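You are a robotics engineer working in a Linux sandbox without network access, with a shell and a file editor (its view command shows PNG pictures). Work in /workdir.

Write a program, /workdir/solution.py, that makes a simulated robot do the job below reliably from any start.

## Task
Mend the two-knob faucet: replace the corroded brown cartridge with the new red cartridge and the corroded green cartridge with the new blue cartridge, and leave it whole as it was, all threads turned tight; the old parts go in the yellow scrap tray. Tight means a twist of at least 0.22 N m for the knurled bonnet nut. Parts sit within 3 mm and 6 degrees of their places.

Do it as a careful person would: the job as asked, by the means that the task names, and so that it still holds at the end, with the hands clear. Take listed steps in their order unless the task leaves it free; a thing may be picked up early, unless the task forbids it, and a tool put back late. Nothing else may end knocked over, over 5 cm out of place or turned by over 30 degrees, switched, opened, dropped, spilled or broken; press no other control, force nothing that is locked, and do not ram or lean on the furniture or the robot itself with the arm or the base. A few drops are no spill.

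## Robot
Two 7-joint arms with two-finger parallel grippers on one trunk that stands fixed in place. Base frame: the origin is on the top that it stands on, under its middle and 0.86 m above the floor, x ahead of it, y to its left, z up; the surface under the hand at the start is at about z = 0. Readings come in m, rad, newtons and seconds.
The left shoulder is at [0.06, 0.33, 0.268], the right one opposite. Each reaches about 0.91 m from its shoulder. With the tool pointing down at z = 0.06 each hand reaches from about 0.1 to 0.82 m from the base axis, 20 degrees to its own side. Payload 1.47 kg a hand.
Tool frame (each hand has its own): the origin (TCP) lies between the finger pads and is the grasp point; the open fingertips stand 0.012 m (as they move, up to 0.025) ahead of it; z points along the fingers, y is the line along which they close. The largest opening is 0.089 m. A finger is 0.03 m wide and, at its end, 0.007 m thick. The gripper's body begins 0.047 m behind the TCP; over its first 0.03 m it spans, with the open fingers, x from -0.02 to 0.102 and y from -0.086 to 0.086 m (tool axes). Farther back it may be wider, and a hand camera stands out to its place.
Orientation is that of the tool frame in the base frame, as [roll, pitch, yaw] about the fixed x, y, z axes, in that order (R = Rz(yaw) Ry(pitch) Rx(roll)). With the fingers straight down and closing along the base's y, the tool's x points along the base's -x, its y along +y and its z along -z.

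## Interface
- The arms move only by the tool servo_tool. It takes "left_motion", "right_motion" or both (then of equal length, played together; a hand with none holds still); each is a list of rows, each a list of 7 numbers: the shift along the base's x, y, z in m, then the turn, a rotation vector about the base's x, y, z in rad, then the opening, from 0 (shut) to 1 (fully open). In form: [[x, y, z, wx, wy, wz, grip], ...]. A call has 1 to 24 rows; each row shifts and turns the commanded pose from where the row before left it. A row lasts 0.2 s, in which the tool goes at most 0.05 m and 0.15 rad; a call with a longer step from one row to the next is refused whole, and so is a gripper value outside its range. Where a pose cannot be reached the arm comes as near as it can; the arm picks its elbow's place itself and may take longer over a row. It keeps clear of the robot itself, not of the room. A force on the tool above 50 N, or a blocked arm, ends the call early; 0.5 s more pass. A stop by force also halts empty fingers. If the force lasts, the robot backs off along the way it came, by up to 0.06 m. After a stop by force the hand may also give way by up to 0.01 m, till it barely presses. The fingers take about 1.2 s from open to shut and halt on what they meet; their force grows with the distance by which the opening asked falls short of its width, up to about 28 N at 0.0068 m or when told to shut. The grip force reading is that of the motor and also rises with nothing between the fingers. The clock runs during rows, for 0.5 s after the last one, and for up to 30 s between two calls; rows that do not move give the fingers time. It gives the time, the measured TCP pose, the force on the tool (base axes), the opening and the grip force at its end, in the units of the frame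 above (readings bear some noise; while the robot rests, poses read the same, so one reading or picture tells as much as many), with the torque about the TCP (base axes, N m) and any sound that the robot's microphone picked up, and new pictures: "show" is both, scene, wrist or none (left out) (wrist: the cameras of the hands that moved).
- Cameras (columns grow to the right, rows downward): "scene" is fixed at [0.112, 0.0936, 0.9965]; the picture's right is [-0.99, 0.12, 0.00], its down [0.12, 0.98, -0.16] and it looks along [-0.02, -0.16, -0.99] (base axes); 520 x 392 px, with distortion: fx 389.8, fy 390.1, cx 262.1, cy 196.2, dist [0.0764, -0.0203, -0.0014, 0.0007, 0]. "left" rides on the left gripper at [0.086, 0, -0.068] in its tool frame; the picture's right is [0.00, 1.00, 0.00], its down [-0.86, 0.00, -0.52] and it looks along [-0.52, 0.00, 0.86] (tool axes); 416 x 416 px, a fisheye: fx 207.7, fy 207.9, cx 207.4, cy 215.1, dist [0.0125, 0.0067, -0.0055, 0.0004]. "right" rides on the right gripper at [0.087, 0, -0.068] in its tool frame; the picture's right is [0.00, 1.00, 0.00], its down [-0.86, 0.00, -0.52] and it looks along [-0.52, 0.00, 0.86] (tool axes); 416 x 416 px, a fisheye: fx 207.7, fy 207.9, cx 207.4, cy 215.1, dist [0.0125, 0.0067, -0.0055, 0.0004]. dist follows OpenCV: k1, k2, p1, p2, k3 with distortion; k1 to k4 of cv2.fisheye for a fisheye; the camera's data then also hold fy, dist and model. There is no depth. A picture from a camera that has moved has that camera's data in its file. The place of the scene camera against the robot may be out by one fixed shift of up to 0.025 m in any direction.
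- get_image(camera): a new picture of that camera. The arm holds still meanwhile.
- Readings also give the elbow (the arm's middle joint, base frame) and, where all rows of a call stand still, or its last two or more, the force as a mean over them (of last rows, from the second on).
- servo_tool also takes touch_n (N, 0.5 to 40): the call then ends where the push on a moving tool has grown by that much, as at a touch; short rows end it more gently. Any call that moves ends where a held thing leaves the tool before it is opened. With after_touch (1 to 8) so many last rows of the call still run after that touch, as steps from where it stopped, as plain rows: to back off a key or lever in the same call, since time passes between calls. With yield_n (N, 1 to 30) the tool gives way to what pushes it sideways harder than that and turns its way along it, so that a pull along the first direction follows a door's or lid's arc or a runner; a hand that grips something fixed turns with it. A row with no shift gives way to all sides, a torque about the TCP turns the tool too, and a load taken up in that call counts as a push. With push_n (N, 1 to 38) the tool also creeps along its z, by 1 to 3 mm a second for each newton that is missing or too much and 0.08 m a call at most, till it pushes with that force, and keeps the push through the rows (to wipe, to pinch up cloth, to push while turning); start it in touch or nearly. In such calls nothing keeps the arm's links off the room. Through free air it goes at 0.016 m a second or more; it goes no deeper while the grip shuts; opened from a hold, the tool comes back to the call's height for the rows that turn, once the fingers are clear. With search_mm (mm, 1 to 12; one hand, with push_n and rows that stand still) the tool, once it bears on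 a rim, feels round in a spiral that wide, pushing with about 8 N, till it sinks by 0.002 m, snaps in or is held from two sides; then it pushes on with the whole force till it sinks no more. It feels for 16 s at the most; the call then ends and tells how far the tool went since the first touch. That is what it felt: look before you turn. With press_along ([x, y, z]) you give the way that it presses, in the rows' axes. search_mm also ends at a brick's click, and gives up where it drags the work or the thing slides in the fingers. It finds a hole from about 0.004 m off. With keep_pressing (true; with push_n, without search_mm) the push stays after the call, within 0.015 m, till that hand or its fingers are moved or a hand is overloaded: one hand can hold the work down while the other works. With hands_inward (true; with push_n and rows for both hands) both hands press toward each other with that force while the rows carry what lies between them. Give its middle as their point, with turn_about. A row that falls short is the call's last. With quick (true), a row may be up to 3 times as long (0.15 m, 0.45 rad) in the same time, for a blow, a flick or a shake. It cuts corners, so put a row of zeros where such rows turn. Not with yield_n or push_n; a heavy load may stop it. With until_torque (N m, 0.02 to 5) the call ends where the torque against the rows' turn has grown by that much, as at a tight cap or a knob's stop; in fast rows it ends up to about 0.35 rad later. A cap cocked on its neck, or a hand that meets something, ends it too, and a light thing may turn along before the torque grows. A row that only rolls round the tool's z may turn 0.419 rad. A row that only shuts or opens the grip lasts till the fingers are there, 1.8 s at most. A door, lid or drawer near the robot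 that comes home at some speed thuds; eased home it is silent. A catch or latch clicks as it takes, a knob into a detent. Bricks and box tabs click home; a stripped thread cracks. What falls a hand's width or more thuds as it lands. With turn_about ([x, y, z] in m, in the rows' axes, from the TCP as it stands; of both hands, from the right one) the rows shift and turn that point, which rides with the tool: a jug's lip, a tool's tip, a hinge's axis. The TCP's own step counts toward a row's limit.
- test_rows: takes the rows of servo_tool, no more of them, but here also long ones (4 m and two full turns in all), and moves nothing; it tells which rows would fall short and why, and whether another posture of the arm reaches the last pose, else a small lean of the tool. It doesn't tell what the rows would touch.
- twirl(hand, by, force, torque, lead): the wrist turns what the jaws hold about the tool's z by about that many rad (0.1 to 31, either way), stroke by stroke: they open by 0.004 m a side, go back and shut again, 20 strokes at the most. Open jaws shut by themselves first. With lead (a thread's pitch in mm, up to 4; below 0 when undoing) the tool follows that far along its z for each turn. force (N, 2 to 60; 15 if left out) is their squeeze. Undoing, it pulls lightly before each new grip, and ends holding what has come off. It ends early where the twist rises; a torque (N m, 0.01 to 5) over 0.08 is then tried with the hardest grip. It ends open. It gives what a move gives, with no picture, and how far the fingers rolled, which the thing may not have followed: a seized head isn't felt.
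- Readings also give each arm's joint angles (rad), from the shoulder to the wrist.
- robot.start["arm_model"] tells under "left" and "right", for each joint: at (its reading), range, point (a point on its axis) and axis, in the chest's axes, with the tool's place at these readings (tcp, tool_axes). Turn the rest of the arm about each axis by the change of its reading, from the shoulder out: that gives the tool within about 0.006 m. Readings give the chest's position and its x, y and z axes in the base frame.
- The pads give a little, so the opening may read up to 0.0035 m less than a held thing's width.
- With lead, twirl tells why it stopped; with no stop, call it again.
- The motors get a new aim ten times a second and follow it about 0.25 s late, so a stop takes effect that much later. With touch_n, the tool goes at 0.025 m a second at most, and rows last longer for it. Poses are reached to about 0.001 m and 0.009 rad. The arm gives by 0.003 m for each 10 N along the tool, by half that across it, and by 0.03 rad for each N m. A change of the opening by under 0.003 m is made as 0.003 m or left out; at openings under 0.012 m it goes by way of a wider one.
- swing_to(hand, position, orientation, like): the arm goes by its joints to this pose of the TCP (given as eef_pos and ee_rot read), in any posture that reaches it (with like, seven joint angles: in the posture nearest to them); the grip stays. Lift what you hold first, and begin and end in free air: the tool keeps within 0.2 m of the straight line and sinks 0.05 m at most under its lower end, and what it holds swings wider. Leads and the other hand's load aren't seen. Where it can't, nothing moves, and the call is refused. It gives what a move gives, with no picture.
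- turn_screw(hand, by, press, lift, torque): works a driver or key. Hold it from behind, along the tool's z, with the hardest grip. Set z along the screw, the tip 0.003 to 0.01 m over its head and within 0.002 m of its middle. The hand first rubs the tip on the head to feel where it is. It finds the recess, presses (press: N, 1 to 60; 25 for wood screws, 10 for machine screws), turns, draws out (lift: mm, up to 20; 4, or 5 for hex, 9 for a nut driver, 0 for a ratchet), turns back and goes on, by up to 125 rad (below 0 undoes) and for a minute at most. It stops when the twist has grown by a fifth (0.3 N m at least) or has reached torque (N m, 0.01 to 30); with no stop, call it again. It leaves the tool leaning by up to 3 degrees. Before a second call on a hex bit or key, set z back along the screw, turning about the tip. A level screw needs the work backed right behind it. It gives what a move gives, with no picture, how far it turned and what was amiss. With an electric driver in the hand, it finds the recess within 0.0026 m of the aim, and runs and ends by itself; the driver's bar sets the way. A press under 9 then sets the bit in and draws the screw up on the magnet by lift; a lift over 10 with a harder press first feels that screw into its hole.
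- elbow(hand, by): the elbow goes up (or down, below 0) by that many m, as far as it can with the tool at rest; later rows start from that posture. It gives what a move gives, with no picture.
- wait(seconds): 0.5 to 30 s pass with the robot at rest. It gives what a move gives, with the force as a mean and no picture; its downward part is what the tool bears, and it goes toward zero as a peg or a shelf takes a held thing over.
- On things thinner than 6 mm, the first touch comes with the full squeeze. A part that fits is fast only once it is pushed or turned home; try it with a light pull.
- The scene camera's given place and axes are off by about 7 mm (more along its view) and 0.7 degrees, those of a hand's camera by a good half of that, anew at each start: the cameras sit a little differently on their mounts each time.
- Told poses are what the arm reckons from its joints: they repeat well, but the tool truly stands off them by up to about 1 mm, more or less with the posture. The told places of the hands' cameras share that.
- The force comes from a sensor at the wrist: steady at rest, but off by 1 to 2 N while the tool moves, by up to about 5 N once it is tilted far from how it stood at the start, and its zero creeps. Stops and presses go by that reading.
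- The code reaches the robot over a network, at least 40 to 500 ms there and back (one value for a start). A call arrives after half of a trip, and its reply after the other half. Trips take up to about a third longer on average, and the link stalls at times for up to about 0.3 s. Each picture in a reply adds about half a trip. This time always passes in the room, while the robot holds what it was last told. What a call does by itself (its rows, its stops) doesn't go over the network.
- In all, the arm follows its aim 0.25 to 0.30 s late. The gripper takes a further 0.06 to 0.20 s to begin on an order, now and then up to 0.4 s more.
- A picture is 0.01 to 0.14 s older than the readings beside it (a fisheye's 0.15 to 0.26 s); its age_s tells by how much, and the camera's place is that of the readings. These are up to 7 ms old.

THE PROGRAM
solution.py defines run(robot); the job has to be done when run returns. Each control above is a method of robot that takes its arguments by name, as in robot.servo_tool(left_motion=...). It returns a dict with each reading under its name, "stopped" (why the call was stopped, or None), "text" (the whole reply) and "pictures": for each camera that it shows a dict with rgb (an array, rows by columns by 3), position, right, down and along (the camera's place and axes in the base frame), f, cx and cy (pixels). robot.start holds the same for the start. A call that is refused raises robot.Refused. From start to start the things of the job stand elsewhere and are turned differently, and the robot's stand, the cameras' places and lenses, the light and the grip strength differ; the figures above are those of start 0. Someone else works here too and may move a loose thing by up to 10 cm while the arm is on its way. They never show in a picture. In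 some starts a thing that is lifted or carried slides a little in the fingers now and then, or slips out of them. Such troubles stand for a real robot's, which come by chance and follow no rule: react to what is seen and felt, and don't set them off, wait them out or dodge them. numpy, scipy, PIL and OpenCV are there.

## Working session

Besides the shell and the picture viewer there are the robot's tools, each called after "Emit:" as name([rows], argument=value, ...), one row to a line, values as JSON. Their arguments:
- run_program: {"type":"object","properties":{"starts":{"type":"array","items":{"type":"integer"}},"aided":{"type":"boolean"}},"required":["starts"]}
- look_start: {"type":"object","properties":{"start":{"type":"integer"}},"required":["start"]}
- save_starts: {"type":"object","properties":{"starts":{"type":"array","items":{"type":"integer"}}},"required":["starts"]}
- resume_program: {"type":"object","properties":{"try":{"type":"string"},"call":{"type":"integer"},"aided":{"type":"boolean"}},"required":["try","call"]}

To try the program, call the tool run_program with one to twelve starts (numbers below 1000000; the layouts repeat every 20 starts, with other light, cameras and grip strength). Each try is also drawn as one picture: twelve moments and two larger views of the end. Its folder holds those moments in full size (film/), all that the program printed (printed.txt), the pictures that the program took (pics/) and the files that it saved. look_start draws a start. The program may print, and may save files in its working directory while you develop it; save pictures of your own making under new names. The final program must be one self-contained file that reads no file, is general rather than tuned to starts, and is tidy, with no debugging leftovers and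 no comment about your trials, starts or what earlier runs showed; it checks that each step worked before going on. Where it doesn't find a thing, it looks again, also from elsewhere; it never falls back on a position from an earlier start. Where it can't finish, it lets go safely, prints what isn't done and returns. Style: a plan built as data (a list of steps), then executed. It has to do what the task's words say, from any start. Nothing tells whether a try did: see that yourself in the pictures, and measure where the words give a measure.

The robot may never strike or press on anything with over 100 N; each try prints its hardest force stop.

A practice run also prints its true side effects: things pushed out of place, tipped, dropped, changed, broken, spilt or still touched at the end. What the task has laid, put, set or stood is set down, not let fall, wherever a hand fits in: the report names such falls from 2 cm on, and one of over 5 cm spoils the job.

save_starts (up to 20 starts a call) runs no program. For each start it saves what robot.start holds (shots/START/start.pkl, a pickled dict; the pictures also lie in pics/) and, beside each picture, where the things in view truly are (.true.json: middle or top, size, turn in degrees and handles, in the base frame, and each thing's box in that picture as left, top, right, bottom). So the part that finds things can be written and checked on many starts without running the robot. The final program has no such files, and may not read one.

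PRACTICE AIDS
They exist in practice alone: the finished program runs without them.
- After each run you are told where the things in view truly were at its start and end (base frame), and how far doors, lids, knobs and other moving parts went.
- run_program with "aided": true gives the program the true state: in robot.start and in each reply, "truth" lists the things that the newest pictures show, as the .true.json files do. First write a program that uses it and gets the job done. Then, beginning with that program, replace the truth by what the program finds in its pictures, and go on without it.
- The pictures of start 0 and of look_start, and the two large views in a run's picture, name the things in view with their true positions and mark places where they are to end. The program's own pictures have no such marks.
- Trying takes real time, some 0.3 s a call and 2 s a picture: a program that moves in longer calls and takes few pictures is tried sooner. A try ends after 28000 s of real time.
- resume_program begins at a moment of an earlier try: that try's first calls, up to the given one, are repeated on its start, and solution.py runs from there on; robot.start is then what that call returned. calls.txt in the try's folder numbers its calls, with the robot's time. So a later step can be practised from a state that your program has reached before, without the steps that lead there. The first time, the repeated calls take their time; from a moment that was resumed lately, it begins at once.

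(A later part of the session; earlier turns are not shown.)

```bash
cd /workdir; cat src/7_job.py
```

```text
# ---------------------------------------------------------------- the work on the faucet

STROKE = 5.2            # rad that the wrist turns a nut with one grip
LEAD = 0.00024          # m that a nut moves for each rad
TIGHT = 0.36            # N m at the wrist, well over the 0.22 that are asked


class Plumber(Handler):
    """The steps of the job; each can be begun again from whatever state a failed attempt has left."""

    def lay_out(self, spare):
        """Stand a spare up while the bench is still free; one that the faucet hems in waits till the cover is off."""
        with suppress(NoWay):
            self.stand_up(spare, gone=[part for part in self.parts.values() if part.place == "seat"])
        self.park(spare)

    def take_hold(self, part, hands=None):
        """Grip a part on its seat; give the hand."""
        arm, pose, _ = self.reach(self.grips(part, hands), HOVER, part.kind.opening, but=self.fitted(part))
        self.lower_around(arm, part, pose)
        self.shut_on(arm, part)
        return arm

    def fitted(self, part):
        """A part, with those on its valve that lie between the fingers when it is gripped."""
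        return [part] + [other for other in self.parts.values()
                         if other.side == part.side and other.place == "seat" and other.kind.name == "cartridge"]

    def hold_board(self, arm):
        """Poise a hand over its own side of the faucet: over the knob, or else astride the bare stem."""
        on_knob = self.parts["red knob" if arm.sign > 0 else "blue knob"].place == "seat"
        rot = self.faucet.rot @ turn(AHEAD, -arm.sign * 0.45) @ down(-arm.sign * math.pi / 2)
        spot = self.faucet((0, arm.sign * VALVE, 0.122) if on_knob else (0, arm.sign * (VALVE + 0.004), 0.089))
        pose = Pose(spot - rot @ (0.015, 0, 0.025), rot)
        self.rest(self.other(arm))
        arm.prepare_jaws(0.0 if on_knob else 0.022)
        if not self.travel(arm, pose.raised(0.035), [pose]):
            raise NoWay("no hand finds a way to hold the faucet down")
        arm.trim()
        arm.move(pose.raised(0.006), touch_n=5)

    def pull_off(self, part):
        """Pull a knob or a stuck cartridge off while the other hand holds the faucet down."""
        self.sight_faucet()
        arm = self.arms[part.side > 0]
        helper, grip = self.other(arm), top_grip(part, -arm.sign * math.pi / 2)
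        self.hold_board(helper)
        arm.prepare_jaws(part.kind.opening)
        if not self.travel(arm, (part.pose @ grip).raised(HOVER), [part.pose @ grip]):
            raise NoWay(f"no hand finds a way to the {part.name}")
        self.lower_around(arm, part, part.pose @ grip)
        try:
            if not helper.rise(-0.025, touch_n=3)["stopped"]:
                raise Trouble("the helping hand did not find the faucet")
            helper.bear_down(14)
            self.shut_on(arm, part)
            self.hold(arm, part)
            self.draw(arm, 42)
        finally:
            helper.path([helper.pose.raised(0.04), Pose(helper.pos + (0, helper.sign * 0.15, 0.1), helper.aim.rot)])

    def draw(self, arm, most):
        """Draw the held part straight up off its seat, with no more than this force."""
        part, seated = arm.load, arm.pos[2]
        arm.slide(0.048, most)
        if arm.gap > 0.005 and (arm.pos[2] < seated + 0.044 or arm.force[2] < -6):
            arm.slide(seated - arm.pos[2], 20)
            self.leave_seated(arm)
            raise Stuck(f"the {part.name} does not come off")
        self.check_load(arm)

    def lift_cover(self, cover):
        arm = self.take_hold(cover)
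        self.hold(arm, cover)
        self.lift(arm, 0.08, step=0.012)

    def unscrew(self, nut):
        """Undo a nut stroke by stroke, till a light tug shows that it is free, and lift it over the stem."""
        self.sight_faucet()
        arm = self.take_hold(nut)
        for stroke in range(8):
            self.regrip(arm, nut, 1, min(stroke * STROKE * LEAD, 0.005))
            arm.roll(STROKE, 1.4 * STROKE * LEAD)
            undone = arm.pos[2]
            arm.slide(0.012, 4)
            if arm.pos[2] > undone + 0.01 and arm.force[2] > -4:
                nut.pose = upright(at_height(arm.pos, arm.pos[2] - nut.kind.grip[2]))
                self.hold(arm, nut)
                return self.lift(arm, 0.05, step=0.012)
        raise Trouble(f"the {nut.name} does not come off")

    def regrip(self, arm, nut, way, height):
        """Open, wind the wrist back for a stroke in this direction, and grip the nut at a height above its seat."""
        pos = self.seat(nut)(nut.kind.grip) + (height - 0.0015) * UP
        arm.jaws(nut.kind.opening)
        arm.move(Pose(pos, levelled(arm.aim.rot)))
        arm.wind_back(way)
        arm.trim()
        self.shut_on(arm, nut)

    def pull_cartridge(self, cartridge, hands=None):
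        """Draw a cartridge out; call on the other hand if the faucet would rise with it."""
        self.sight_faucet()
        arm = self.take_hold(cartridge, hands)
        self.hold(arm, cartridge)
        try:
            self.draw(arm, 13)
        except Stuck:
            self.pull_off(cartridge)

    def take_off(self, part):
        """Take a part off the faucet and stand it aside."""
        if part.place == "seat":
            {"knob": self.pull_off, "cover": self.lift_cover, "nut": self.unscrew,
             "cartridge": self.pull_cartridge}[part.kind.name](part)
        self.park(part)

    def scrapped(self):
        """The parts that are in the tray."""
        return [part for part in self.parts.values() if part.place == "bench" and part.kind.name != "tray"
                and self.in_tray(part.pose(part.points.mean(0)))]

    def tray_places(self):
        """The poses in which a cartridge can stand in the tray; those that are taken have an infinite cost.

        Setting a part down where the tray overhangs the board would tip the tray.
        """
        tray, board, places = self.parts["tray"], Relief([self.faucet(BOARD)]), []
        for spot in tray.pose([(x, y, TRAY_FLOOR) for x in (-0.02, 0.02) for y in (-0.027, 0.027)]):
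            room = min((apart(spot, part.pose(part.points.mean(0))) for part in self.scrapped()), default=1.0)
            overhangs = board.under(spot + disc(0.005, 0)).min() < tray.pose.pos[2] - 0.005
            cost = math.inf if room < 0.035 else (room < 0.05) + 6 * overhangs
            places += [(upright(spot, yaw), cost) for yaw in around(12)]
        return places

    def scrap(self, old):
        """Draw an old cartridge out and stand it in the tray."""
        tray = self.parts["tray"]
        self.park(tray)
        hands = self.hands_for(old, self.tray_places(), but=[tray])
        if old.place == "seat":
            self.pull_cartridge(old, hands)
        else:
            self.park(old)
            if old in self.scrapped():
                return
            self.stand_up(old)
            self.fetch(old, hands)
        arm, contents = self.holder_of(old), self.scrapped()
        pose = tray.pose.inverse() @ self.carry(arm, self.tray_places(), 0.08, but=[tray])
        if not self.confirm(arm, tray):
            for part in (tray, *contents):
                self.locate(part)
            pose = tray.pose.inverse() @ self.carry(arm, self.tray_places(), 0.08, but=[tray])
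        self.set_down(arm, tray.pose @ pose)
        if not self.confirm(arm, old):
            self.locate(old)
        if old not in self.scrapped():
            raise Trouble(f"the {old.name} is not in the tray")

    def check_scrap(self, old):
        """See that an old cartridge is still in the tray, and put it back if it is not."""
        arm = self.poise(vec(max(old.pose.pos[0], 0.19), old.pose.pos[1], 0.2))
        for part in (self.parts["tray"], old):
            if part.place == "bench" and not self.confirm(arm, part):
                part.place = None
        self.scrap(old)

    def bring(self, part, yaws, hover):
        """Fetch a loose part and hold it over its seat; give the hand and its pose once the part is down."""
        self.stand_up(part)
        self.sight_faucet()
        places = [(self.seat(part) @ upright((0, 0, 0), yaw), cost) for yaw, cost in yaws]
        arm = self.fetch(part, self.hands_for(part, places, but=self.fitted(part)))
        return arm, self.carry(arm, places, hover, but=self.fitted(part))

    def feel_in(self, arm, pose, within, slack=0.0):
        """Lower the held part, feeling for the way in, till it is within this much of its seat, or nearly."""
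        arm.trim()
        arm.move(pose.raised(-0.004), touch_n=2.5)
        for _ in range(2):
            self.check_load(arm)
            if arm.pos[2] > pose.pos[2] + within:
                arm.stay(3, push_n=8, search_mm=3)
        self.check_load(arm)
        if arm.pos[2] > pose.pos[2] + within + slack:
            raise Trouble(f"the {arm.load.name} does not go onto its seat")

    def leave_seated(self, arm):
        arm.load.pose = self.seat(arm.load)
        self.let_go(arm, "seat")

    def touch_top(self, part, arms):
        """Touch a seated part's top with shut fingers; give the hand, and its pose if the part sat home."""
        top = self.seat(part)((0, 0, part.height + tip_reach(0)))
        options = [Option(arm, Pose(top, down(yaw))) for arm in arms for yaw in around(12)]
        arm, pose, _ = self.reach(options, 0.03, 0.0, but=[part])
        arm.trim()
        if not arm.move(pose.raised(-0.008), touch_n=3)["stopped"]:
            raise Trouble(f"the top of the {part.name} is not felt")
        return arm, pose

    def gauge(self, knob):
        """Let the hand on a knob's side feel, on the knob's top, how high its fingertips truly are."""
        arm, pose = self.touch_top(knob, [self.arms[knob.side > 0]])
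        if abs(arm.pos[2] - pose.pos[2]) > 0.007:
            raise Trouble(f"the {knob.name} is not as high as it should be")
        arm.sag += arm.pos[2] - pose.pos[2]
        arm.aim = arm.pose
        arm.rise(0.04)

    def press(self, part):
        """Press on a seated part's top; give how far it then stands proud, and what was heard."""
        arm, pose = self.touch_top(part, self.arms)
        heard = arm.slide(-0.02, 35)
        proud = arm.pos[2] - pose.pos[2]
        arm.move(pose.raised(0.04))
        return proud, heard

    def insert(self, new):
        """Put a new cartridge into its valve and press it home."""
        if new.place != "seat":
            arm, pose = self.bring(new, [(yaw, 0) for yaw in around(12)], 0.04)
            self.feel_in(arm, pose, 0.023)
            arm.slide(pose.pos[2] - 0.002 - arm.pos[2], 28, axis=pose.pos)
            self.leave_seated(arm)
        if abs(self.press(new)[0]) > 0.0025:
            self.take_off(new)
            raise Trouble(f"the {new.name} does not sit home")

    def screw_on(self, nut):
        """Set a nut on its thread, run it down and turn it tight.

        A nut on its head looks much like an upright one, so one that takes no thread is turned over.
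        """
        self.take_off(nut)
        arm, pose = self.bring(nut, [(yaw, 0) for yaw in around(12)], 0.062)
        arm.wind_back(-1)
        pose = Pose(self.seat(nut).pos - arm.aim.rot @ arm.load_pose.pos, arm.aim.rot)
        arm.move(Pose(at_height(pose.pos, arm.aim.pos[2]), pose.rot))
        self.feel_in(arm, pose, 0.006, slack=0.012)
        arm.load, nut.place, nut.pose = None, "seat", self.seat(nut)
        for stroke in range(7):
            if stroke or arm.sign * arm.joints[6] < 2.5:
                self.regrip(arm, nut, -1, max(0.004 - stroke * STROKE * LEAD, 0))
            if "torque" in (arm.roll(-STROKE, until_torque=0.15, push_n=3)["stopped"] or ""):
                break
        if stroke < 2:
            raise Trouble(f"the {nut.name} jams before it is down")
        twist = self.tighten(arm, nut)
        arm.jaws(nut.kind.opening)
        arm.rise(0.06, step=0.02)
        if twist < 0.1:
            self.take_off(nut)
            nut.pose = nut.pose @ Pose(nut.height * UP, turn(AHEAD, math.pi))
        if twist < 0.3:
            raise Trouble(f"the {nut.name} does not get tight")

    def tighten(self, arm, nut):
        """Turn a run-down nut in small steps; give the greatest twist that it took."""
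        self.regrip(arm, nut, -1, -0.001)
        twist = 0.0
        for _ in range(40):
            arm.roll(-0.03)
            twist = max(twist, arm.torque[2])
            if twist >= TIGHT:
                break
        return twist

    def fit_cover(self, cover):
        """Lower the cover over the stems, and centre it in its play."""
        self.take_off(cover)
        arm, pose = self.bring(cover, [(0, 0)], 0.082)
        self.feel_in(arm, pose, 0.003)
        arm.move(Pose(at_height(pose.pos, arm.pos[2] + 0.0005), pose.rot), touch_n=4)
        self.leave_seated(arm)

    def fit_knob(self, knob):
        """Set a knob on its stem and press it till it snaps on."""
        if knob.place != "seat":
            arm, pose = self.bring(knob, [(yaw, 4 * abs(yaw)) for yaw in around(24)], 0.036)
            self.feel_in(arm, pose, 0.012)
            self.leave_seated(arm)
        proud, heard = self.press(knob)
        if abs(proud) > 0.0025 or not ("snap" in heard or self.is_fast(knob)):
            self.take_off(knob)
            raise Trouble(f"the {knob.name} does not snap on")

    def is_fast(self, knob):
        """Try a seated knob with a light pull."""
        arm = self.take_hold(knob)
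        before = arm.force[2]
        arm.rise(0.002)
        pull = before - arm.force[2]
        arm.rise(-0.002)
        arm.jaws(knob.kind.opening)
        arm.rise(HOVER, step=0.02)
        return pull > 2

    def withdraw(self):
        """Take the hands away from the work."""
        for arm in self.arms:
            self.rest(arm)


PLAN = [
    ("survey",), ("gauge", "blue knob"), ("gauge", "red knob"),
    ("lay_out", "red cartridge"), ("lay_out", "blue cartridge"),
    ("take_off", "blue knob"), ("take_off", "red knob"), ("take_off", "cover"),
    ("take_off", "red nut"), ("scrap", "brown cartridge"), ("insert", "red cartridge"), ("screw_on", "red nut"),
    ("take_off", "blue nut"), ("scrap", "green cartridge"), ("insert", "blue cartridge"), ("screw_on", "blue nut"),
    ("fit_cover", "cover"), ("fit_knob", "red knob"), ("fit_knob", "blue knob"),
    ("sight_faucet",), ("check_scrap", "brown cartridge"), ("check_scrap", "green cartridge"), ("withdraw",),
]
ATTEMPTS = 7


def attempt(plumber, action, *names):
    """Do one step, backing off and beginning it again after trouble; tell whether it got done."""
    parts = [plumber.parts[name] for name in names]
    for _ in range(ATTEMPTS):
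        try:
            plumber.free_hands(keep=parts)
            getattr(plumber, action)(*parts)
            return True
        except (Trouble, plumber.robot.Refused) as trouble:
            print(f"{action} {' '.join(names)}: {trouble}")
            with suppress(Trouble, plumber.robot.Refused):
                plumber.back_off()
                if isinstance(trouble, Bump):
                    plumber.look_round()
    return False


def run(robot):
    plumber = Plumber(robot)
    for done, step in enumerate(PLAN):
        if not attempt(plumber, *step):
            attempt(plumber, "withdraw")
            print("Not done:", "; ".join(" ".join(step) for step in PLAN[done:]))
            return
    print("The faucet is mended.")
```

```bash
cd /workdir; cat src/1_core.py src/4_motion.py
```

```text
"""Mend a two-knob faucet: swap both cartridges and put everything back together."""
import heapq
import math
from collections import namedtuple
from contextlib import suppress

import cv2
import numpy as np
from scipy.ndimage import gaussian_filter, map_coordinates
from scipy.optimize import least_squares, minimize
from scipy.spatial.transform import Rotation

FULL_GAP = 0.0887
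STIFFNESS = 2400        # N for each m that the arm gives across the tool
AHEAD, LEFT, UP = np.eye(3)
DOWN = np.diag([-1.0, 1.0, -1.0])       # fingers down, closing along y, camera towards the robot


class Trouble(Exception):
    """A step did not work."""


class NoWay(Trouble):
    """No hand can get to a pose."""


class Bump(Trouble):
    """A hand or its load has met something where nothing was known to be."""


class Stuck(Trouble):
    """A part does not come off its seat."""


# ---------------------------------------------------------------- geometry

def vec(*values):
    return np.array(values, float)


def unit(v):
    return np.asarray(v, float) / np.linalg.norm(v)


def turn(axis, angle):
    """The rotation matrix about a unit axis."""
    x, y, z = axis
    k = np.array([[0, -z, y], [z, 0, -x], [-y, x, 0]], float)
    return np.eye(3) + math.sin(angle) * k + (1 - math.cos(angle)) * (k @ k)


def rotvec(matrix):
    return Rotation.from_matrix(matrix).as_rotvec()


def spun(vector):
    return Rotation.from_rotvec(vector).as_matrix()


def angle_between(one, other):
    return math.acos(np.clip((np.trace(one @ other.T) - 1) / 2, -1, 1))


def down(yaw):
    """Fingers straight down, turned by yaw about the vertical."""
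    return turn(UP, yaw) @ DOWN


def levelled(rot):
    """The fingers-down axes nearest to these."""
    return down(math.atan2(-rot[0, 1], rot[1, 1]))


def around(count):
    return np.linspace(-math.pi, math.pi, count, endpoint=False)


def at_height(point, z):
    return vec(point[0], point[1], z)


def apart(one, other):
    """The level distance between two points."""
    return math.hypot(one[0] - other[0], one[1] - other[1])


class Pose(namedtuple("Pose", "pos rot")):
    """A place and axes."""

    def __call__(self, points):
        return np.asarray(points, float) @ self.rot.T + self.pos

    def __matmul__(self, other):
        return Pose(self(other.pos), self.rot @ other.rot)

    def inverse(self):
        return Pose(-self.pos @ self.rot, self.rot.T)

    def raised(self, by):
        return Pose(self.pos + by * UP, self.rot)

    @property
    def tilt(self):
        return math.acos(np.clip(self.rot[2, 2], -1, 1))

    @property
    def yaw(self):
        return math.atan2(self.rot[1, 0], self.rot[0, 0])


def upright(pos, yaw=0.0):
    return Pose(np.array(pos, float), turn(UP, yaw))


def drum(radius, low, high, x=0.0, y=0.0):
    """Points on the rims of an upright cylinder."""
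    return np.array([(x + radius * math.cos(a), y + radius * math.sin(a), z) for z in {low, high} for a in around(20)])


def block(*spans, pitch=0.015):
    """A lattice of points that fills a box, given by its spans along x, y and z."""
    steps = [np.linspace(low, high, math.ceil(abs(high - low) / pitch) + 1) for low, high in spans]
    return np.stack(np.meshgrid(*steps), -1).reshape(-1, 3)


# ---------------------------------------------------------------- kinematics

class Chain:
    """Forward and inverse kinematics of one arm."""

    def __init__(self, model, chest):
        self.at = np.array(model["at"])
        self.low, self.high = np.array(model["range"]).T
        self.points = np.array(model["point"]) + chest
        self.axes = np.array([unit(a) for a in model["axis"]])
        self.tcp = np.array(model["tcp"]) + chest
        self.rot = Rotation.from_matrix(np.array(model["tool_axes"]).T).as_matrix()

    def forward(self, q):
        """The tool's pose, and each joint's point and axis."""
        rot, shift = np.eye(3), np.zeros(3)
        points, axes = np.empty((7, 3)), np.empty((7, 3))
        for i in range(7):
            points[i], axes[i] = rot @ self.points[i] + shift, rot @ self.axes[i]
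            step = turn(axes[i], q[i] - self.at[i])
            rot, shift = step @ rot, step @ (shift - points[i]) + points[i]
        return Pose(rot @ self.tcp + shift, rot @ self.rot), points, axes

    def solve(self, pose, q, rounds):
        """Joint angles near q that give this pose, or None."""
        for _ in range(rounds):
            now, points, axes = self.forward(q)
            error = np.concatenate([pose.pos - now.pos, 0.25 * rotvec(pose.rot @ now.rot.T)])
            size = np.linalg.norm(error)
            if size < 1e-3:
                return q
            jac = np.vstack([np.cross(axes, now.pos - points).T, 0.25 * axes.T])
            step = jac.T @ np.linalg.solve(jac @ jac.T + 2e-4 * np.eye(6), error * min(1.0, 0.12 / size))
            q = np.clip(q + step, self.low + 0.04, self.high - 0.04)
        return None

    def margin(self, q):
        """How far the joints are from their stops."""
        return float(np.min(np.minimum(q - self.low, self.high - q)))

    def posture(self, pose):
        """The plain elbow-up posture for a pose, or None."""
        wrist = pose((0, 0, -0.25)) - self.points[0]
        q = vec(math.atan2(wrist[1], wrist[0]) * self.axes[0][2], -0.3, 0, 2.1, 0, 1.3, 0)
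        now, _, axes = self.forward(q)
        twist = Rotation.from_matrix(pose.rot @ now.rot.T).as_quat()
        q[6] = (2 * math.atan2(twist[:3] @ axes[6], twist[3]) + math.pi) % math.tau - math.pi
        return self.solve(pose, np.clip(q, self.low + 0.05, self.high - 0.05), rounds=30)


# ---------------------------------------------------------------- the arms

def tip_reach(gap):
    """How far the fingertips stand ahead of the TCP at this opening."""
    return math.sqrt(0.055 ** 2 - (gap / 2 - 0.009) ** 2) - 0.030


HOUSING = np.vstack([block((-0.02, 0.02), (-0.04, 0.04), (-0.047, -0.047)),
                     block((-0.0375, 0.0375), (-0.05, 0.05), (-0.18, -0.062)),
                     block((-0.055, 0.055), (-0.055, 0.055), (-0.31, -0.18), pitch=0.03),
                     block((0.05, 0.102), (-0.016, 0.016), (-0.1, -0.05))])


def hand_points(gap):
    """Points that fill the hand at this opening, in the tool's axes."""
    widths = ((0.0, 0.007), (0.015, 0.008), (0.03, 0.014), (0.045, 0.028), (0.06, 0.042))
    fingers = [block((-0.015, 0.015), (side * gap / 2, side * (gap / 2 + width)), [tip_reach(gap) - back] * 2)
               for side in (-1, 1) for back, width in widths]
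    return np.vstack([HOUSING, *fingers])


class Arm:
    """One arm: its readings, the pose that it was last told, and its moves."""

    def __init__(self, robot, readings, side):
        self.robot, self.readings, self.side = robot, readings, side
        self.sign = 1 if side == "left" else -1
        self.chain = Chain(readings["arm_model"][side], np.array(readings["chest position"]))
        self.sag = 0.0          # how much lower the fingertips truly are than the readings say
        self.tare = np.zeros(3)
        self.dead_ends = []     # places that the hand did not get through to
        self.aim, self.asked_gap = self.pose, min(self.gap, FULL_GAP)
        self.camera_error, self.camera_gains = np.zeros(6), np.ones(3)
        self.load = self.load_pose = self.load_gap = None
        self.resting = False

    pos = property(lambda self: self.readings[self.side + "_eef_pos"] - self.sag * UP)
    rot = property(lambda self: Rotation.from_euler("xyz", self.readings[self.side + "_ee_rot"]).as_matrix())
    pose = property(lambda self: Pose(self.pos, self.rot))
    force = property(lambda self: self.readings[self.side + "_wrist_force"] - self.tare)
    torque = property(lambda self: np.array(self.readings[self.side + "_ft_torque"]))
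    gap = property(lambda self: self.readings[self.side + "_finger_gap"])
    joints = property(lambda self: np.array(self.readings[self.side + "_joint angles"]))

    def call(self, control, **arguments):
        reply = getattr(self.robot, control)(**arguments)
        self.readings.update(reply)
        return reply

    def play(self, rows, **options):
        """Run rows of shifts and turns; keep track of the pose that they ask for; stop where the robot does."""
        self.resting = False
        for first in range(0, len(rows), 24):
            part = [[*map(float, row), self.asked_gap / FULL_GAP] for row in rows[first:first + 24]]
            reply = self.call("servo_tool", **{self.side + "_motion": part}, **options)
            ended = reply["stopped"] or "out of reach" in reply["text"]
            for row in np.array(part):
                self.aim = Pose(self.aim.pos + row[:3], spun(row[3:6]) @ self.aim.rot)
            astray = np.linalg.norm(self.pos - self.aim.pos) > 0.006 and np.linalg.norm(self.force) < 3
            if ended or astray or "yield_n" in options or "push_n" in options:
                self.aim = self.pose
            if ended:
                break
        return reply

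    def steps_to(self, poses):
        """The shifts and turns that lead from the pose last told through these."""
        return [np.concatenate([goal.pos - last.pos, rotvec(goal.rot @ last.rot.T)])
                for last, goal in zip([self.aim, *poses], poses)]

    def path(self, poses, step=0.045, **options):
        """Go in straight lines through these poses."""
        rows = []
        for leg in self.steps_to(poses):
            count = max(1, math.ceil(np.linalg.norm(leg[:3]) / step), math.ceil(np.linalg.norm(leg[3:]) / 0.145))
            rows += [leg / count] * count
        return self.play(rows, **options)

    def move(self, pose, **options):
        return self.path([pose], **options)

    def swing(self, posture):
        """Go by the joints to a posture, in legs so short that each is taken the direct way."""
        self.resting, legs = False, 1 + int(np.abs(posture - self.joints)[:6].max())
        for joints in np.linspace(self.joints, posture, legs + 1)[1:]:
            pose = self.chain.forward(joints)[0]
            reply = self.call("swing_to", hand=self.side, position=pose.pos.tolist(), like=joints.tolist(),
                              orientation=Rotation.from_matrix(pose.rot).as_euler("xyz").tolist())
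            self.aim = self.pose
            if reply["stopped"]:
                break
        return reply

    def rise(self, by, **options):
        return self.move(self.aim.raised(by), **options)

    def trim(self):
        """In free air, make up for what the tool stands off the pose that it was told, and zero the force."""
        aim = self.aim
        for _ in range(2):
            off = np.concatenate([aim.pos - self.pos, rotvec(aim.rot @ self.rot.T)])
            if np.linalg.norm(off[:3]) > 0.0005 or np.linalg.norm(off[3:]) > 0.008:
                self.play([0.8 * off])
        self.aim, self.tare = aim, self.tare + self.force

    def roll(self, angle, rise=0.0, **options):
        """Turn about the vertical with the fingers pointing down."""
        count = max(1, math.ceil(abs(angle) / 0.4))
        return self.play([vec(0, 0, rise, 0, 0, angle) / count] * count, **options)

    def wind_back(self, way):
        """Roll the wrist to where a stroke in this direction has the most room."""
        self.roll(-2.7 * way - self.sign * self.joints[6])

    def stay(self, rows, **options):
        return self.play(np.zeros((rows, 6)), **options)

    def jaws(self, gap, **options):
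        self.asked_gap = gap
        return self.stay(1, **options)

    def prepare_jaws(self, gap):
        """Narrow the opening at once, or widen it during the next move."""
        self.asked_gap = gap
        if gap < self.gap - 0.003:
            self.stay(1)

    def slide(self, by, most, axis=None):
        """Go up or down till there or till the force reaches a limit, and ease off; give what the robot told.

        The arm turns a load along the tool into one across it, which would cock a part in its bore.
        So it goes in short steps, and at each it both gives way to the sides and steers back towards the axis.
        """
        goal, axis, told = self.pos[2] + by, self.pos if axis is None else axis, ""
        for _ in range(60):
            resistance = -np.sign(by) * self.force[2]
            if resistance > most or (goal - self.pos[2]) * by <= 0:
                break
            across = self.force / STIFFNESS + 0.6 * (axis - self.pos)
            step = math.copysign(0.0025 if resistance < 25 else 0.0012, by)
            told += self.play([vec(*across[:2], step, 0, 0, 0)])["text"]
        if np.linalg.norm(self.force) > 3:
            self.move(self.pose, step=0.004)
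        return told

    def bear_down(self, force):
        """Go on down from a touch till the hand presses with this force, and stay so."""
        for _ in range(8):
            if self.force[2] < force:
                self.rise(-0.0015)

    def body(self):
        """Points that fill the hand and its load, in the tool's axes."""
        hand = hand_points(max(self.gap, self.asked_gap))
        return np.vstack([hand, self.load_pose(self.load.points)]) if self.load else hand

    def can_pass(self, poses):
        """Ask the robot whether these poses are in reach, one after the other."""
        rows = [[*map(float, leg), self.asked_gap / FULL_GAP] for leg in self.steps_to(poses)]
        try:
            return "fall short" not in self.robot.test_rows(**{self.side + "_motion": rows})["text"]
        except self.robot.Refused:
            return False

    def view(self):
        """A picture from the hand's camera, once the hand is still."""
        self.call("wait", seconds=0.5)
        picture = self.call("get_image", camera=self.side)["pictures"][self.side]
        return View(picture, self.rot, self.camera_error, self.camera_gains)


# ---------------------------------------------------------------- moving among the things

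Option = namedtuple("Option", "arm pose cost", defaults=[0.0])


def forearm_grazes(arm, posture, relief):
    """Whether the arm between elbow and wrist comes down among the things."""
    forearm = np.linspace(*arm.chain.forward(posture)[1][[3, 5]], 10)
    return np.any(forearm[:, 2] < np.minimum(relief.under(forearm, 0.07), TALLEST) + 0.07)


def can_swing(arm, first, last, relief):
    """Whether the joints' direct way between two postures keeps over the things and clear of them."""
    body, way = arm.body(), np.linspace(first, last, 50)
    places = [arm.chain.forward(joints)[0](body) for joints in way]
    floor = min(TALLEST, places[0][:, 2].min() - 0.005)
    for joints, points in zip(way, places):
        margin = min(0.02, *(0.002 + 0.2 * np.abs(points - end).max() for end in (places[0], places[-1])))
        if (points[:, 2].min() < floor or relief.room(points, margin) < margin / 2
                or forearm_grazes(arm, joints, relief)):
            return False
    return True


def swing_way(arm, goal, relief):
    """Postures through which an arm can swing to a pose, directly or by way of places before the robot; or None."""
    first, last = arm.joints, arm.chain.posture(goal)
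    for shares in ((), (0.5,), (0.2,), (0.8,), (0.1, 0.6), (0.4, 0.9)) if last is not None else ():
        way = [first]
        for share in shares:
            _, y, z = arm.pos + share * (goal.pos - arm.pos)
            way.append(arm.chain.posture(Pose(vec(0.28, y, max(z, 0.22)), DOWN)))
            if way[-1] is not None:
                way[-1][6] = first[6] + share * (last[6] - first[6])
        way.append(last)
        if all(later is not None and can_swing(arm, earlier, later, relief) for earlier, later in zip(way, way[1:])):
            return way[1:]
    return None


class Bench:
    """Knows where the things are, and moves the hands so that they keep clear of them."""

    def __init__(self, robot):
        self.robot, self.readings = robot, dict(robot.start)
        self.arms = [Arm(robot, self.readings, side) for side in ("right", "left")]
        self.faucet, self.keep_out, self.bumps = None, [], []
        parts = [Part("cover", cover(), 0, "seat"), Part("tray", tray())]
        for (colour, side), old in zip(SIDES.items(), ("brown", "green")):
            parts += [Part(f"{colour} knob", knob(colour), side, "seat"), Part(f"{colour} nut", nut(), side, "seat"),
                      Part(f"{old} cartridge", cartridge(old, True), side, "seat"),
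                      Part(f"{colour} cartridge", cartridge(colour, False), side)]
        self.parts = {part.name: part for part in parts}

    def seat(self, part):
        """The pose of a part when it is fitted."""
        return self.faucet @ upright((0, part.side * VALVE, part.kind.seat))

    def set_faucet(self, pose):
        """Note where the faucet stands; what is fitted to it goes along."""
        self.faucet = pose
        for part in self.parts.values():
            if part.place == "seat":
                part.pose = self.seat(part)

    def set_room(self, pose):
        """Note where the faucet stands at first, and with it the room that is left to its neighbours."""
        self.set_faucet(pose)
        self.keep_out = list(map(pose, KEEP_OUT))

    def solids(self, but=()):
        """The shapes of the faucet and of the parts whose places are known."""
        known = [part for part in self.parts.values() if part.place in ("seat", "bench") and part not in but]
        return [*map(self.faucet, FIXTURE), *(part.pose(solid) for part in known for solid in part.kind.solids)]

    def cover_room(self):
        """The shapes of the cover as it sits on the faucet."""
        cover = self.parts["cover"]
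        return list(map(self.seat(cover), cover.kind.solids))

    def relief(self, but=(), also=()):
        return Relief([*TRUNK, *also, *(self.keep_out + self.solids(but) if self.faucet else UNSEEN)])

    def other(self, arm):
        return self.arms[arm is self.arms[0]]

    def strain(self, arm, pose, hand, relief):
        """How awkward a pose is; infinite where the arm cannot take it or would touch something."""
        points = pose(hand)
        elbow_room = np.linalg.norm((points - self.other(arm).chain.points[0])[:, :2], axis=1).min()
        if elbow_room < 0.11 or relief.room(points, 0.0025) < 0.001:
            return math.inf
        posture = arm.chain.posture(pose)
        if posture is None or arm.chain.margin(posture) < 0.1 or forearm_grazes(arm, posture, relief):
            return math.inf
        cramped = sum(relief.room(points, margin) < 0.001 for margin in (0.005, 0.01, 0.015))
        stretched = max(0.0, apart(pose.pos, arm.chain.points[0]) - 0.45)
        tucked = max(0.0, 0.21 - elbow_room, 0.17 - apart(pose((0, 0, -0.25)), (0, 0)))
        doubts = 2 * (elbow_room < 0.16) + sum(apart(pose.pos, end) < 0.1 for end in arm.dead_ends)
        return (4 * max(0.0, 0.5 - arm.chain.margin(posture)) + 0.5 * cramped + 10 * stretched + 50 * tucked
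                + 5 * doubts)

    def route(self, arm, corners, goal, roll, relief):
        """Poses that lead by way of the corners to the goal, over everything; a load stays as low as it can."""
        body, floor = arm.body(), 0.0 if arm.load else TALLEST
        start, spin = arm.aim, rotvec(goal.rot @ turn(UP, -roll) @ arm.aim.rot.T)
        sweep = np.linalg.norm(spin + roll * start.rot[:, 2])
        stops = [(start.pos, 0), *zip(corners, (0, 1)), (goal.pos, 1)]
        samples = [(start.pos, 0)]
        for (here, begun), (there, ended) in zip(stops, stops[1:]):
            count = 3 * max(1, math.ceil(apart(here, there) / 0.04), math.ceil((ended - begun) * sweep / 0.135))
            samples += [(here + (there - here) * k / count, begun + (ended - begun) * k / count)
                        for k in range(1, count + 1)]
        poses = [Pose(pos, spun(share * spin) @ start.rot @ turn(UP, share * roll)) for pos, share in samples]
        ends = [min(apart(pose.pos, end.pos) + 0.1 * angle_between(pose.rot, end.rot) for end in (start, goal))
                for pose in poses]
        need = np.array([pose.pos[2] + max(0.0, 0.012 - relief.room(pose(body), min(0.0125, 0.002 + 0.2 * way)),
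                                           floor - pose(body)[:, 2].min()) for pose, way in zip(poses, ends)])
        if need.max() > 0.6:
            return None
        need = np.array([need[max(0, k - 2):k + 3].max() for k in range(0, len(poses), 3)])
        need = np.minimum(np.maximum.accumulate(need), np.maximum.accumulate(need[::-1])[::-1])
        return [Pose(at_height(pose.pos, z), pose.rot) for pose, z in zip(poses[::3], need)] + [goal]

    def glide(self, arm, goal, then, relief):
        """Go to a pose in straight lines, if the arm can follow them."""
        self.raise_elbow(arm)
        roll = -arm.sign * (arm.chain.posture(goal)[6] - arm.joints[6])
        out = [vec(max(pos[0], 0.26), *pos[1:]) for pos in (arm.aim.pos, goal.pos)]
        for corners in ([], out, [out[0], out[0]], [out[1], out[1]]):
            poses = self.route(arm, corners, goal, roll, relief)
            if poses and arm.can_pass([*poses[:-1][::max(2, math.ceil(len(poses) / 18))], goal, *then]):
                self.follow(arm, poses)
                return True
        return False

    def swing(self, arm, goal, then, relief):
        """Rise over the things, go by the joints to the plain posture over a pose, and come down, if there is room."""
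        body = arm.body()
        for height in (0.14, 0.17, 0.21):
            start, end = (pose.raised(max(0.0, height - pose(body)[:, 2].min())) for pose in (arm.aim, goal))
            if start.pos[2] > arm.aim.pos[2] + 0.005 and arm.can_pass([start]):
                self.follow(arm, [start])
            way = swing_way(arm, end, relief)
            if way:
                with suppress(self.robot.Refused):
                    for posture in way:
                        self.check_move(arm, arm.swing(posture), arm.chain.forward(posture)[0])
                    if arm.can_pass([goal, *then]):
                        self.follow(arm, [goal])
                        return True
        return False

    def travel(self, arm, goal, then=()):
        """Go to a pose from which the poses in then are in reach; False where there is no way.

        Straight lines keep a load low, but the arm's posture drifts on them; a swing sets it right again.
        """
        other = self.other(arm)
        relief = self.relief(also=[other.pose(other.body())])
        ways = (self.glide, self.swing) if arm.load else (self.swing, self.glide)
        return arm.chain.posture(goal) is not None and any(way(arm, goal, then, relief) for way in ways)

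    def follow(self, arm, poses):
        """Go through these poses; come down among the things by feel, as one of them may have been moved."""
        body = arm.body()
        split = next((k for k, (last, pose) in enumerate(zip([arm.aim, *poses], poses))
                      if pose.pos[2] < last.pos[2] - 0.001 and pose(body)[:, 2].min() < TALLEST - 0.001), len(poses))
        for stretch, options in ((poses[:split], {}), (poses[split:], {"touch_n": 8})):
            if stretch:
                self.check_move(arm, arm.path(stretch, **options), stretch[-1])

    def check_move(self, arm, reply, goal):
        """Make sure that a hand has got to a pose, and its load with it."""
        self.check_load(arm)
        if reply["stopped"]:
            raise self.bump(arm, f"the {arm.side} hand was stopped on its way")
        if np.linalg.norm(arm.pos - goal.pos) > 0.01 or angle_between(arm.rot, goal.rot) > 0.06:
            arm.dead_ends.append(goal.pos)
            raise Trouble(f"the {arm.side} hand did not get through")

    def bump(self, arm, text):
        """Note where a hand has met something; give the trouble to raise."""
        self.bumps.append(arm.pos)
        return Bump(text)

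    def check_load(self, arm):
        """Make sure that the hand still holds its part."""
        part = arm.load
        if part and arm.gap < arm.load_gap - 0.004:
            if part.kind.name == "cartridge" and arm.gap > 0.005:
                arm.load_pose, arm.load_gap = arm.load_pose @ upright((0, 0, -0.016)), arm.gap
                raise Trouble(f"the {part.name} slid down to a thinner part")
            part.pose, part.place, arm.load = arm.pose @ arm.load_pose, None, None
            if apart(part.pose.pos, self.seat(part).pos) < 0.006:
                part.pose, part.place = self.seat(part), "seat"
            raise Trouble(f"the {part.name} slipped out of the fingers")

    def raise_elbow(self, arm):
        """Bring a sunken elbow back up."""
        posture = arm.chain.posture(arm.pose)
        if posture is not None:
            sunk = arm.chain.forward(posture)[1][3, 2] - arm.readings[arm.side + "_elbow"][2]
            if sunk > 0.06:
                with suppress(self.robot.Refused):
                    arm.call("elbow", hand=arm.side, by=float(sunk))

    def reach(self, options, hover=0.0, gap=None, but=()):
        """Bring a hand over the least awkward of these poses, the other hand out of its way; give that option."""
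        relief, hands = self.relief(but), {arm: hand_points(arm.gap if gap is None else gap) for arm in self.arms}
        queue = [(option.cost + 0.15 * angle_between(option.pose.rot, option.arm.aim.rot) + 0.6 * option.arm.resting,
                  index, False) for index, option in enumerate(options)]
        heapq.heapify(queue)
        while queue and queue[0][0] < math.inf:
            cost, index, weighed = heapq.heappop(queue)
            option = options[index]
            if not weighed:
                cost += self.strain(option.arm, option.pose, hands[option.arm], relief)
                heapq.heappush(queue, (cost, index, True))
                continue
            self.rest(self.other(option.arm))
            if gap is not None and not option.arm.load:
                option.arm.prepare_jaws(gap)
            if self.travel(option.arm, option.pose.raised(hover), [option.pose]):
                return option
        raise NoWay("no hand finds a way there")

    def rest(self, arm):
        """Take a hand out to its side."""
        if not arm.resting and not any(self.travel(arm, Pose(vec(0.26, arm.sign * 0.57, 0.3), down(arm.sign * yaw)))
                                       for yaw in (1.4, 2.2, -2.6)):
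            raise Trouble(f"the {arm.side} hand finds no way out to its side")
        arm.resting = True

    def poise(self, pos, yaw=0.0, arms=None):
        """Bring a hand to about this place, turned by about this yaw; give that hand."""
        busy = [arm for arm in self.arms if arm.load]
        shifts = ((0, 0, 0), (0, 0, 0.06), (0.08, 0, 0.06), (-0.08, 0, 0.12))
        options = [Option(arm, Pose(pos + shift, down(yaw + off)), abs(off) + 12 * np.linalg.norm(shift))
                   for arm in busy or arms or self.arms for shift in shifts for off in around(8)]
        return self.reach(options).arm

    def look(self, pos, yaw=0.0, arms=None):
        """A view from a hand at about this place and yaw."""
        return self.unlabelled(self.poise(pos, yaw, arms).view())

    def unlabelled(self, view):
        """The view, with the board's paper label not taken for chrome."""
        if self.faucet:
            view.blank("chrome", self.faucet(LABEL))
        return view
```

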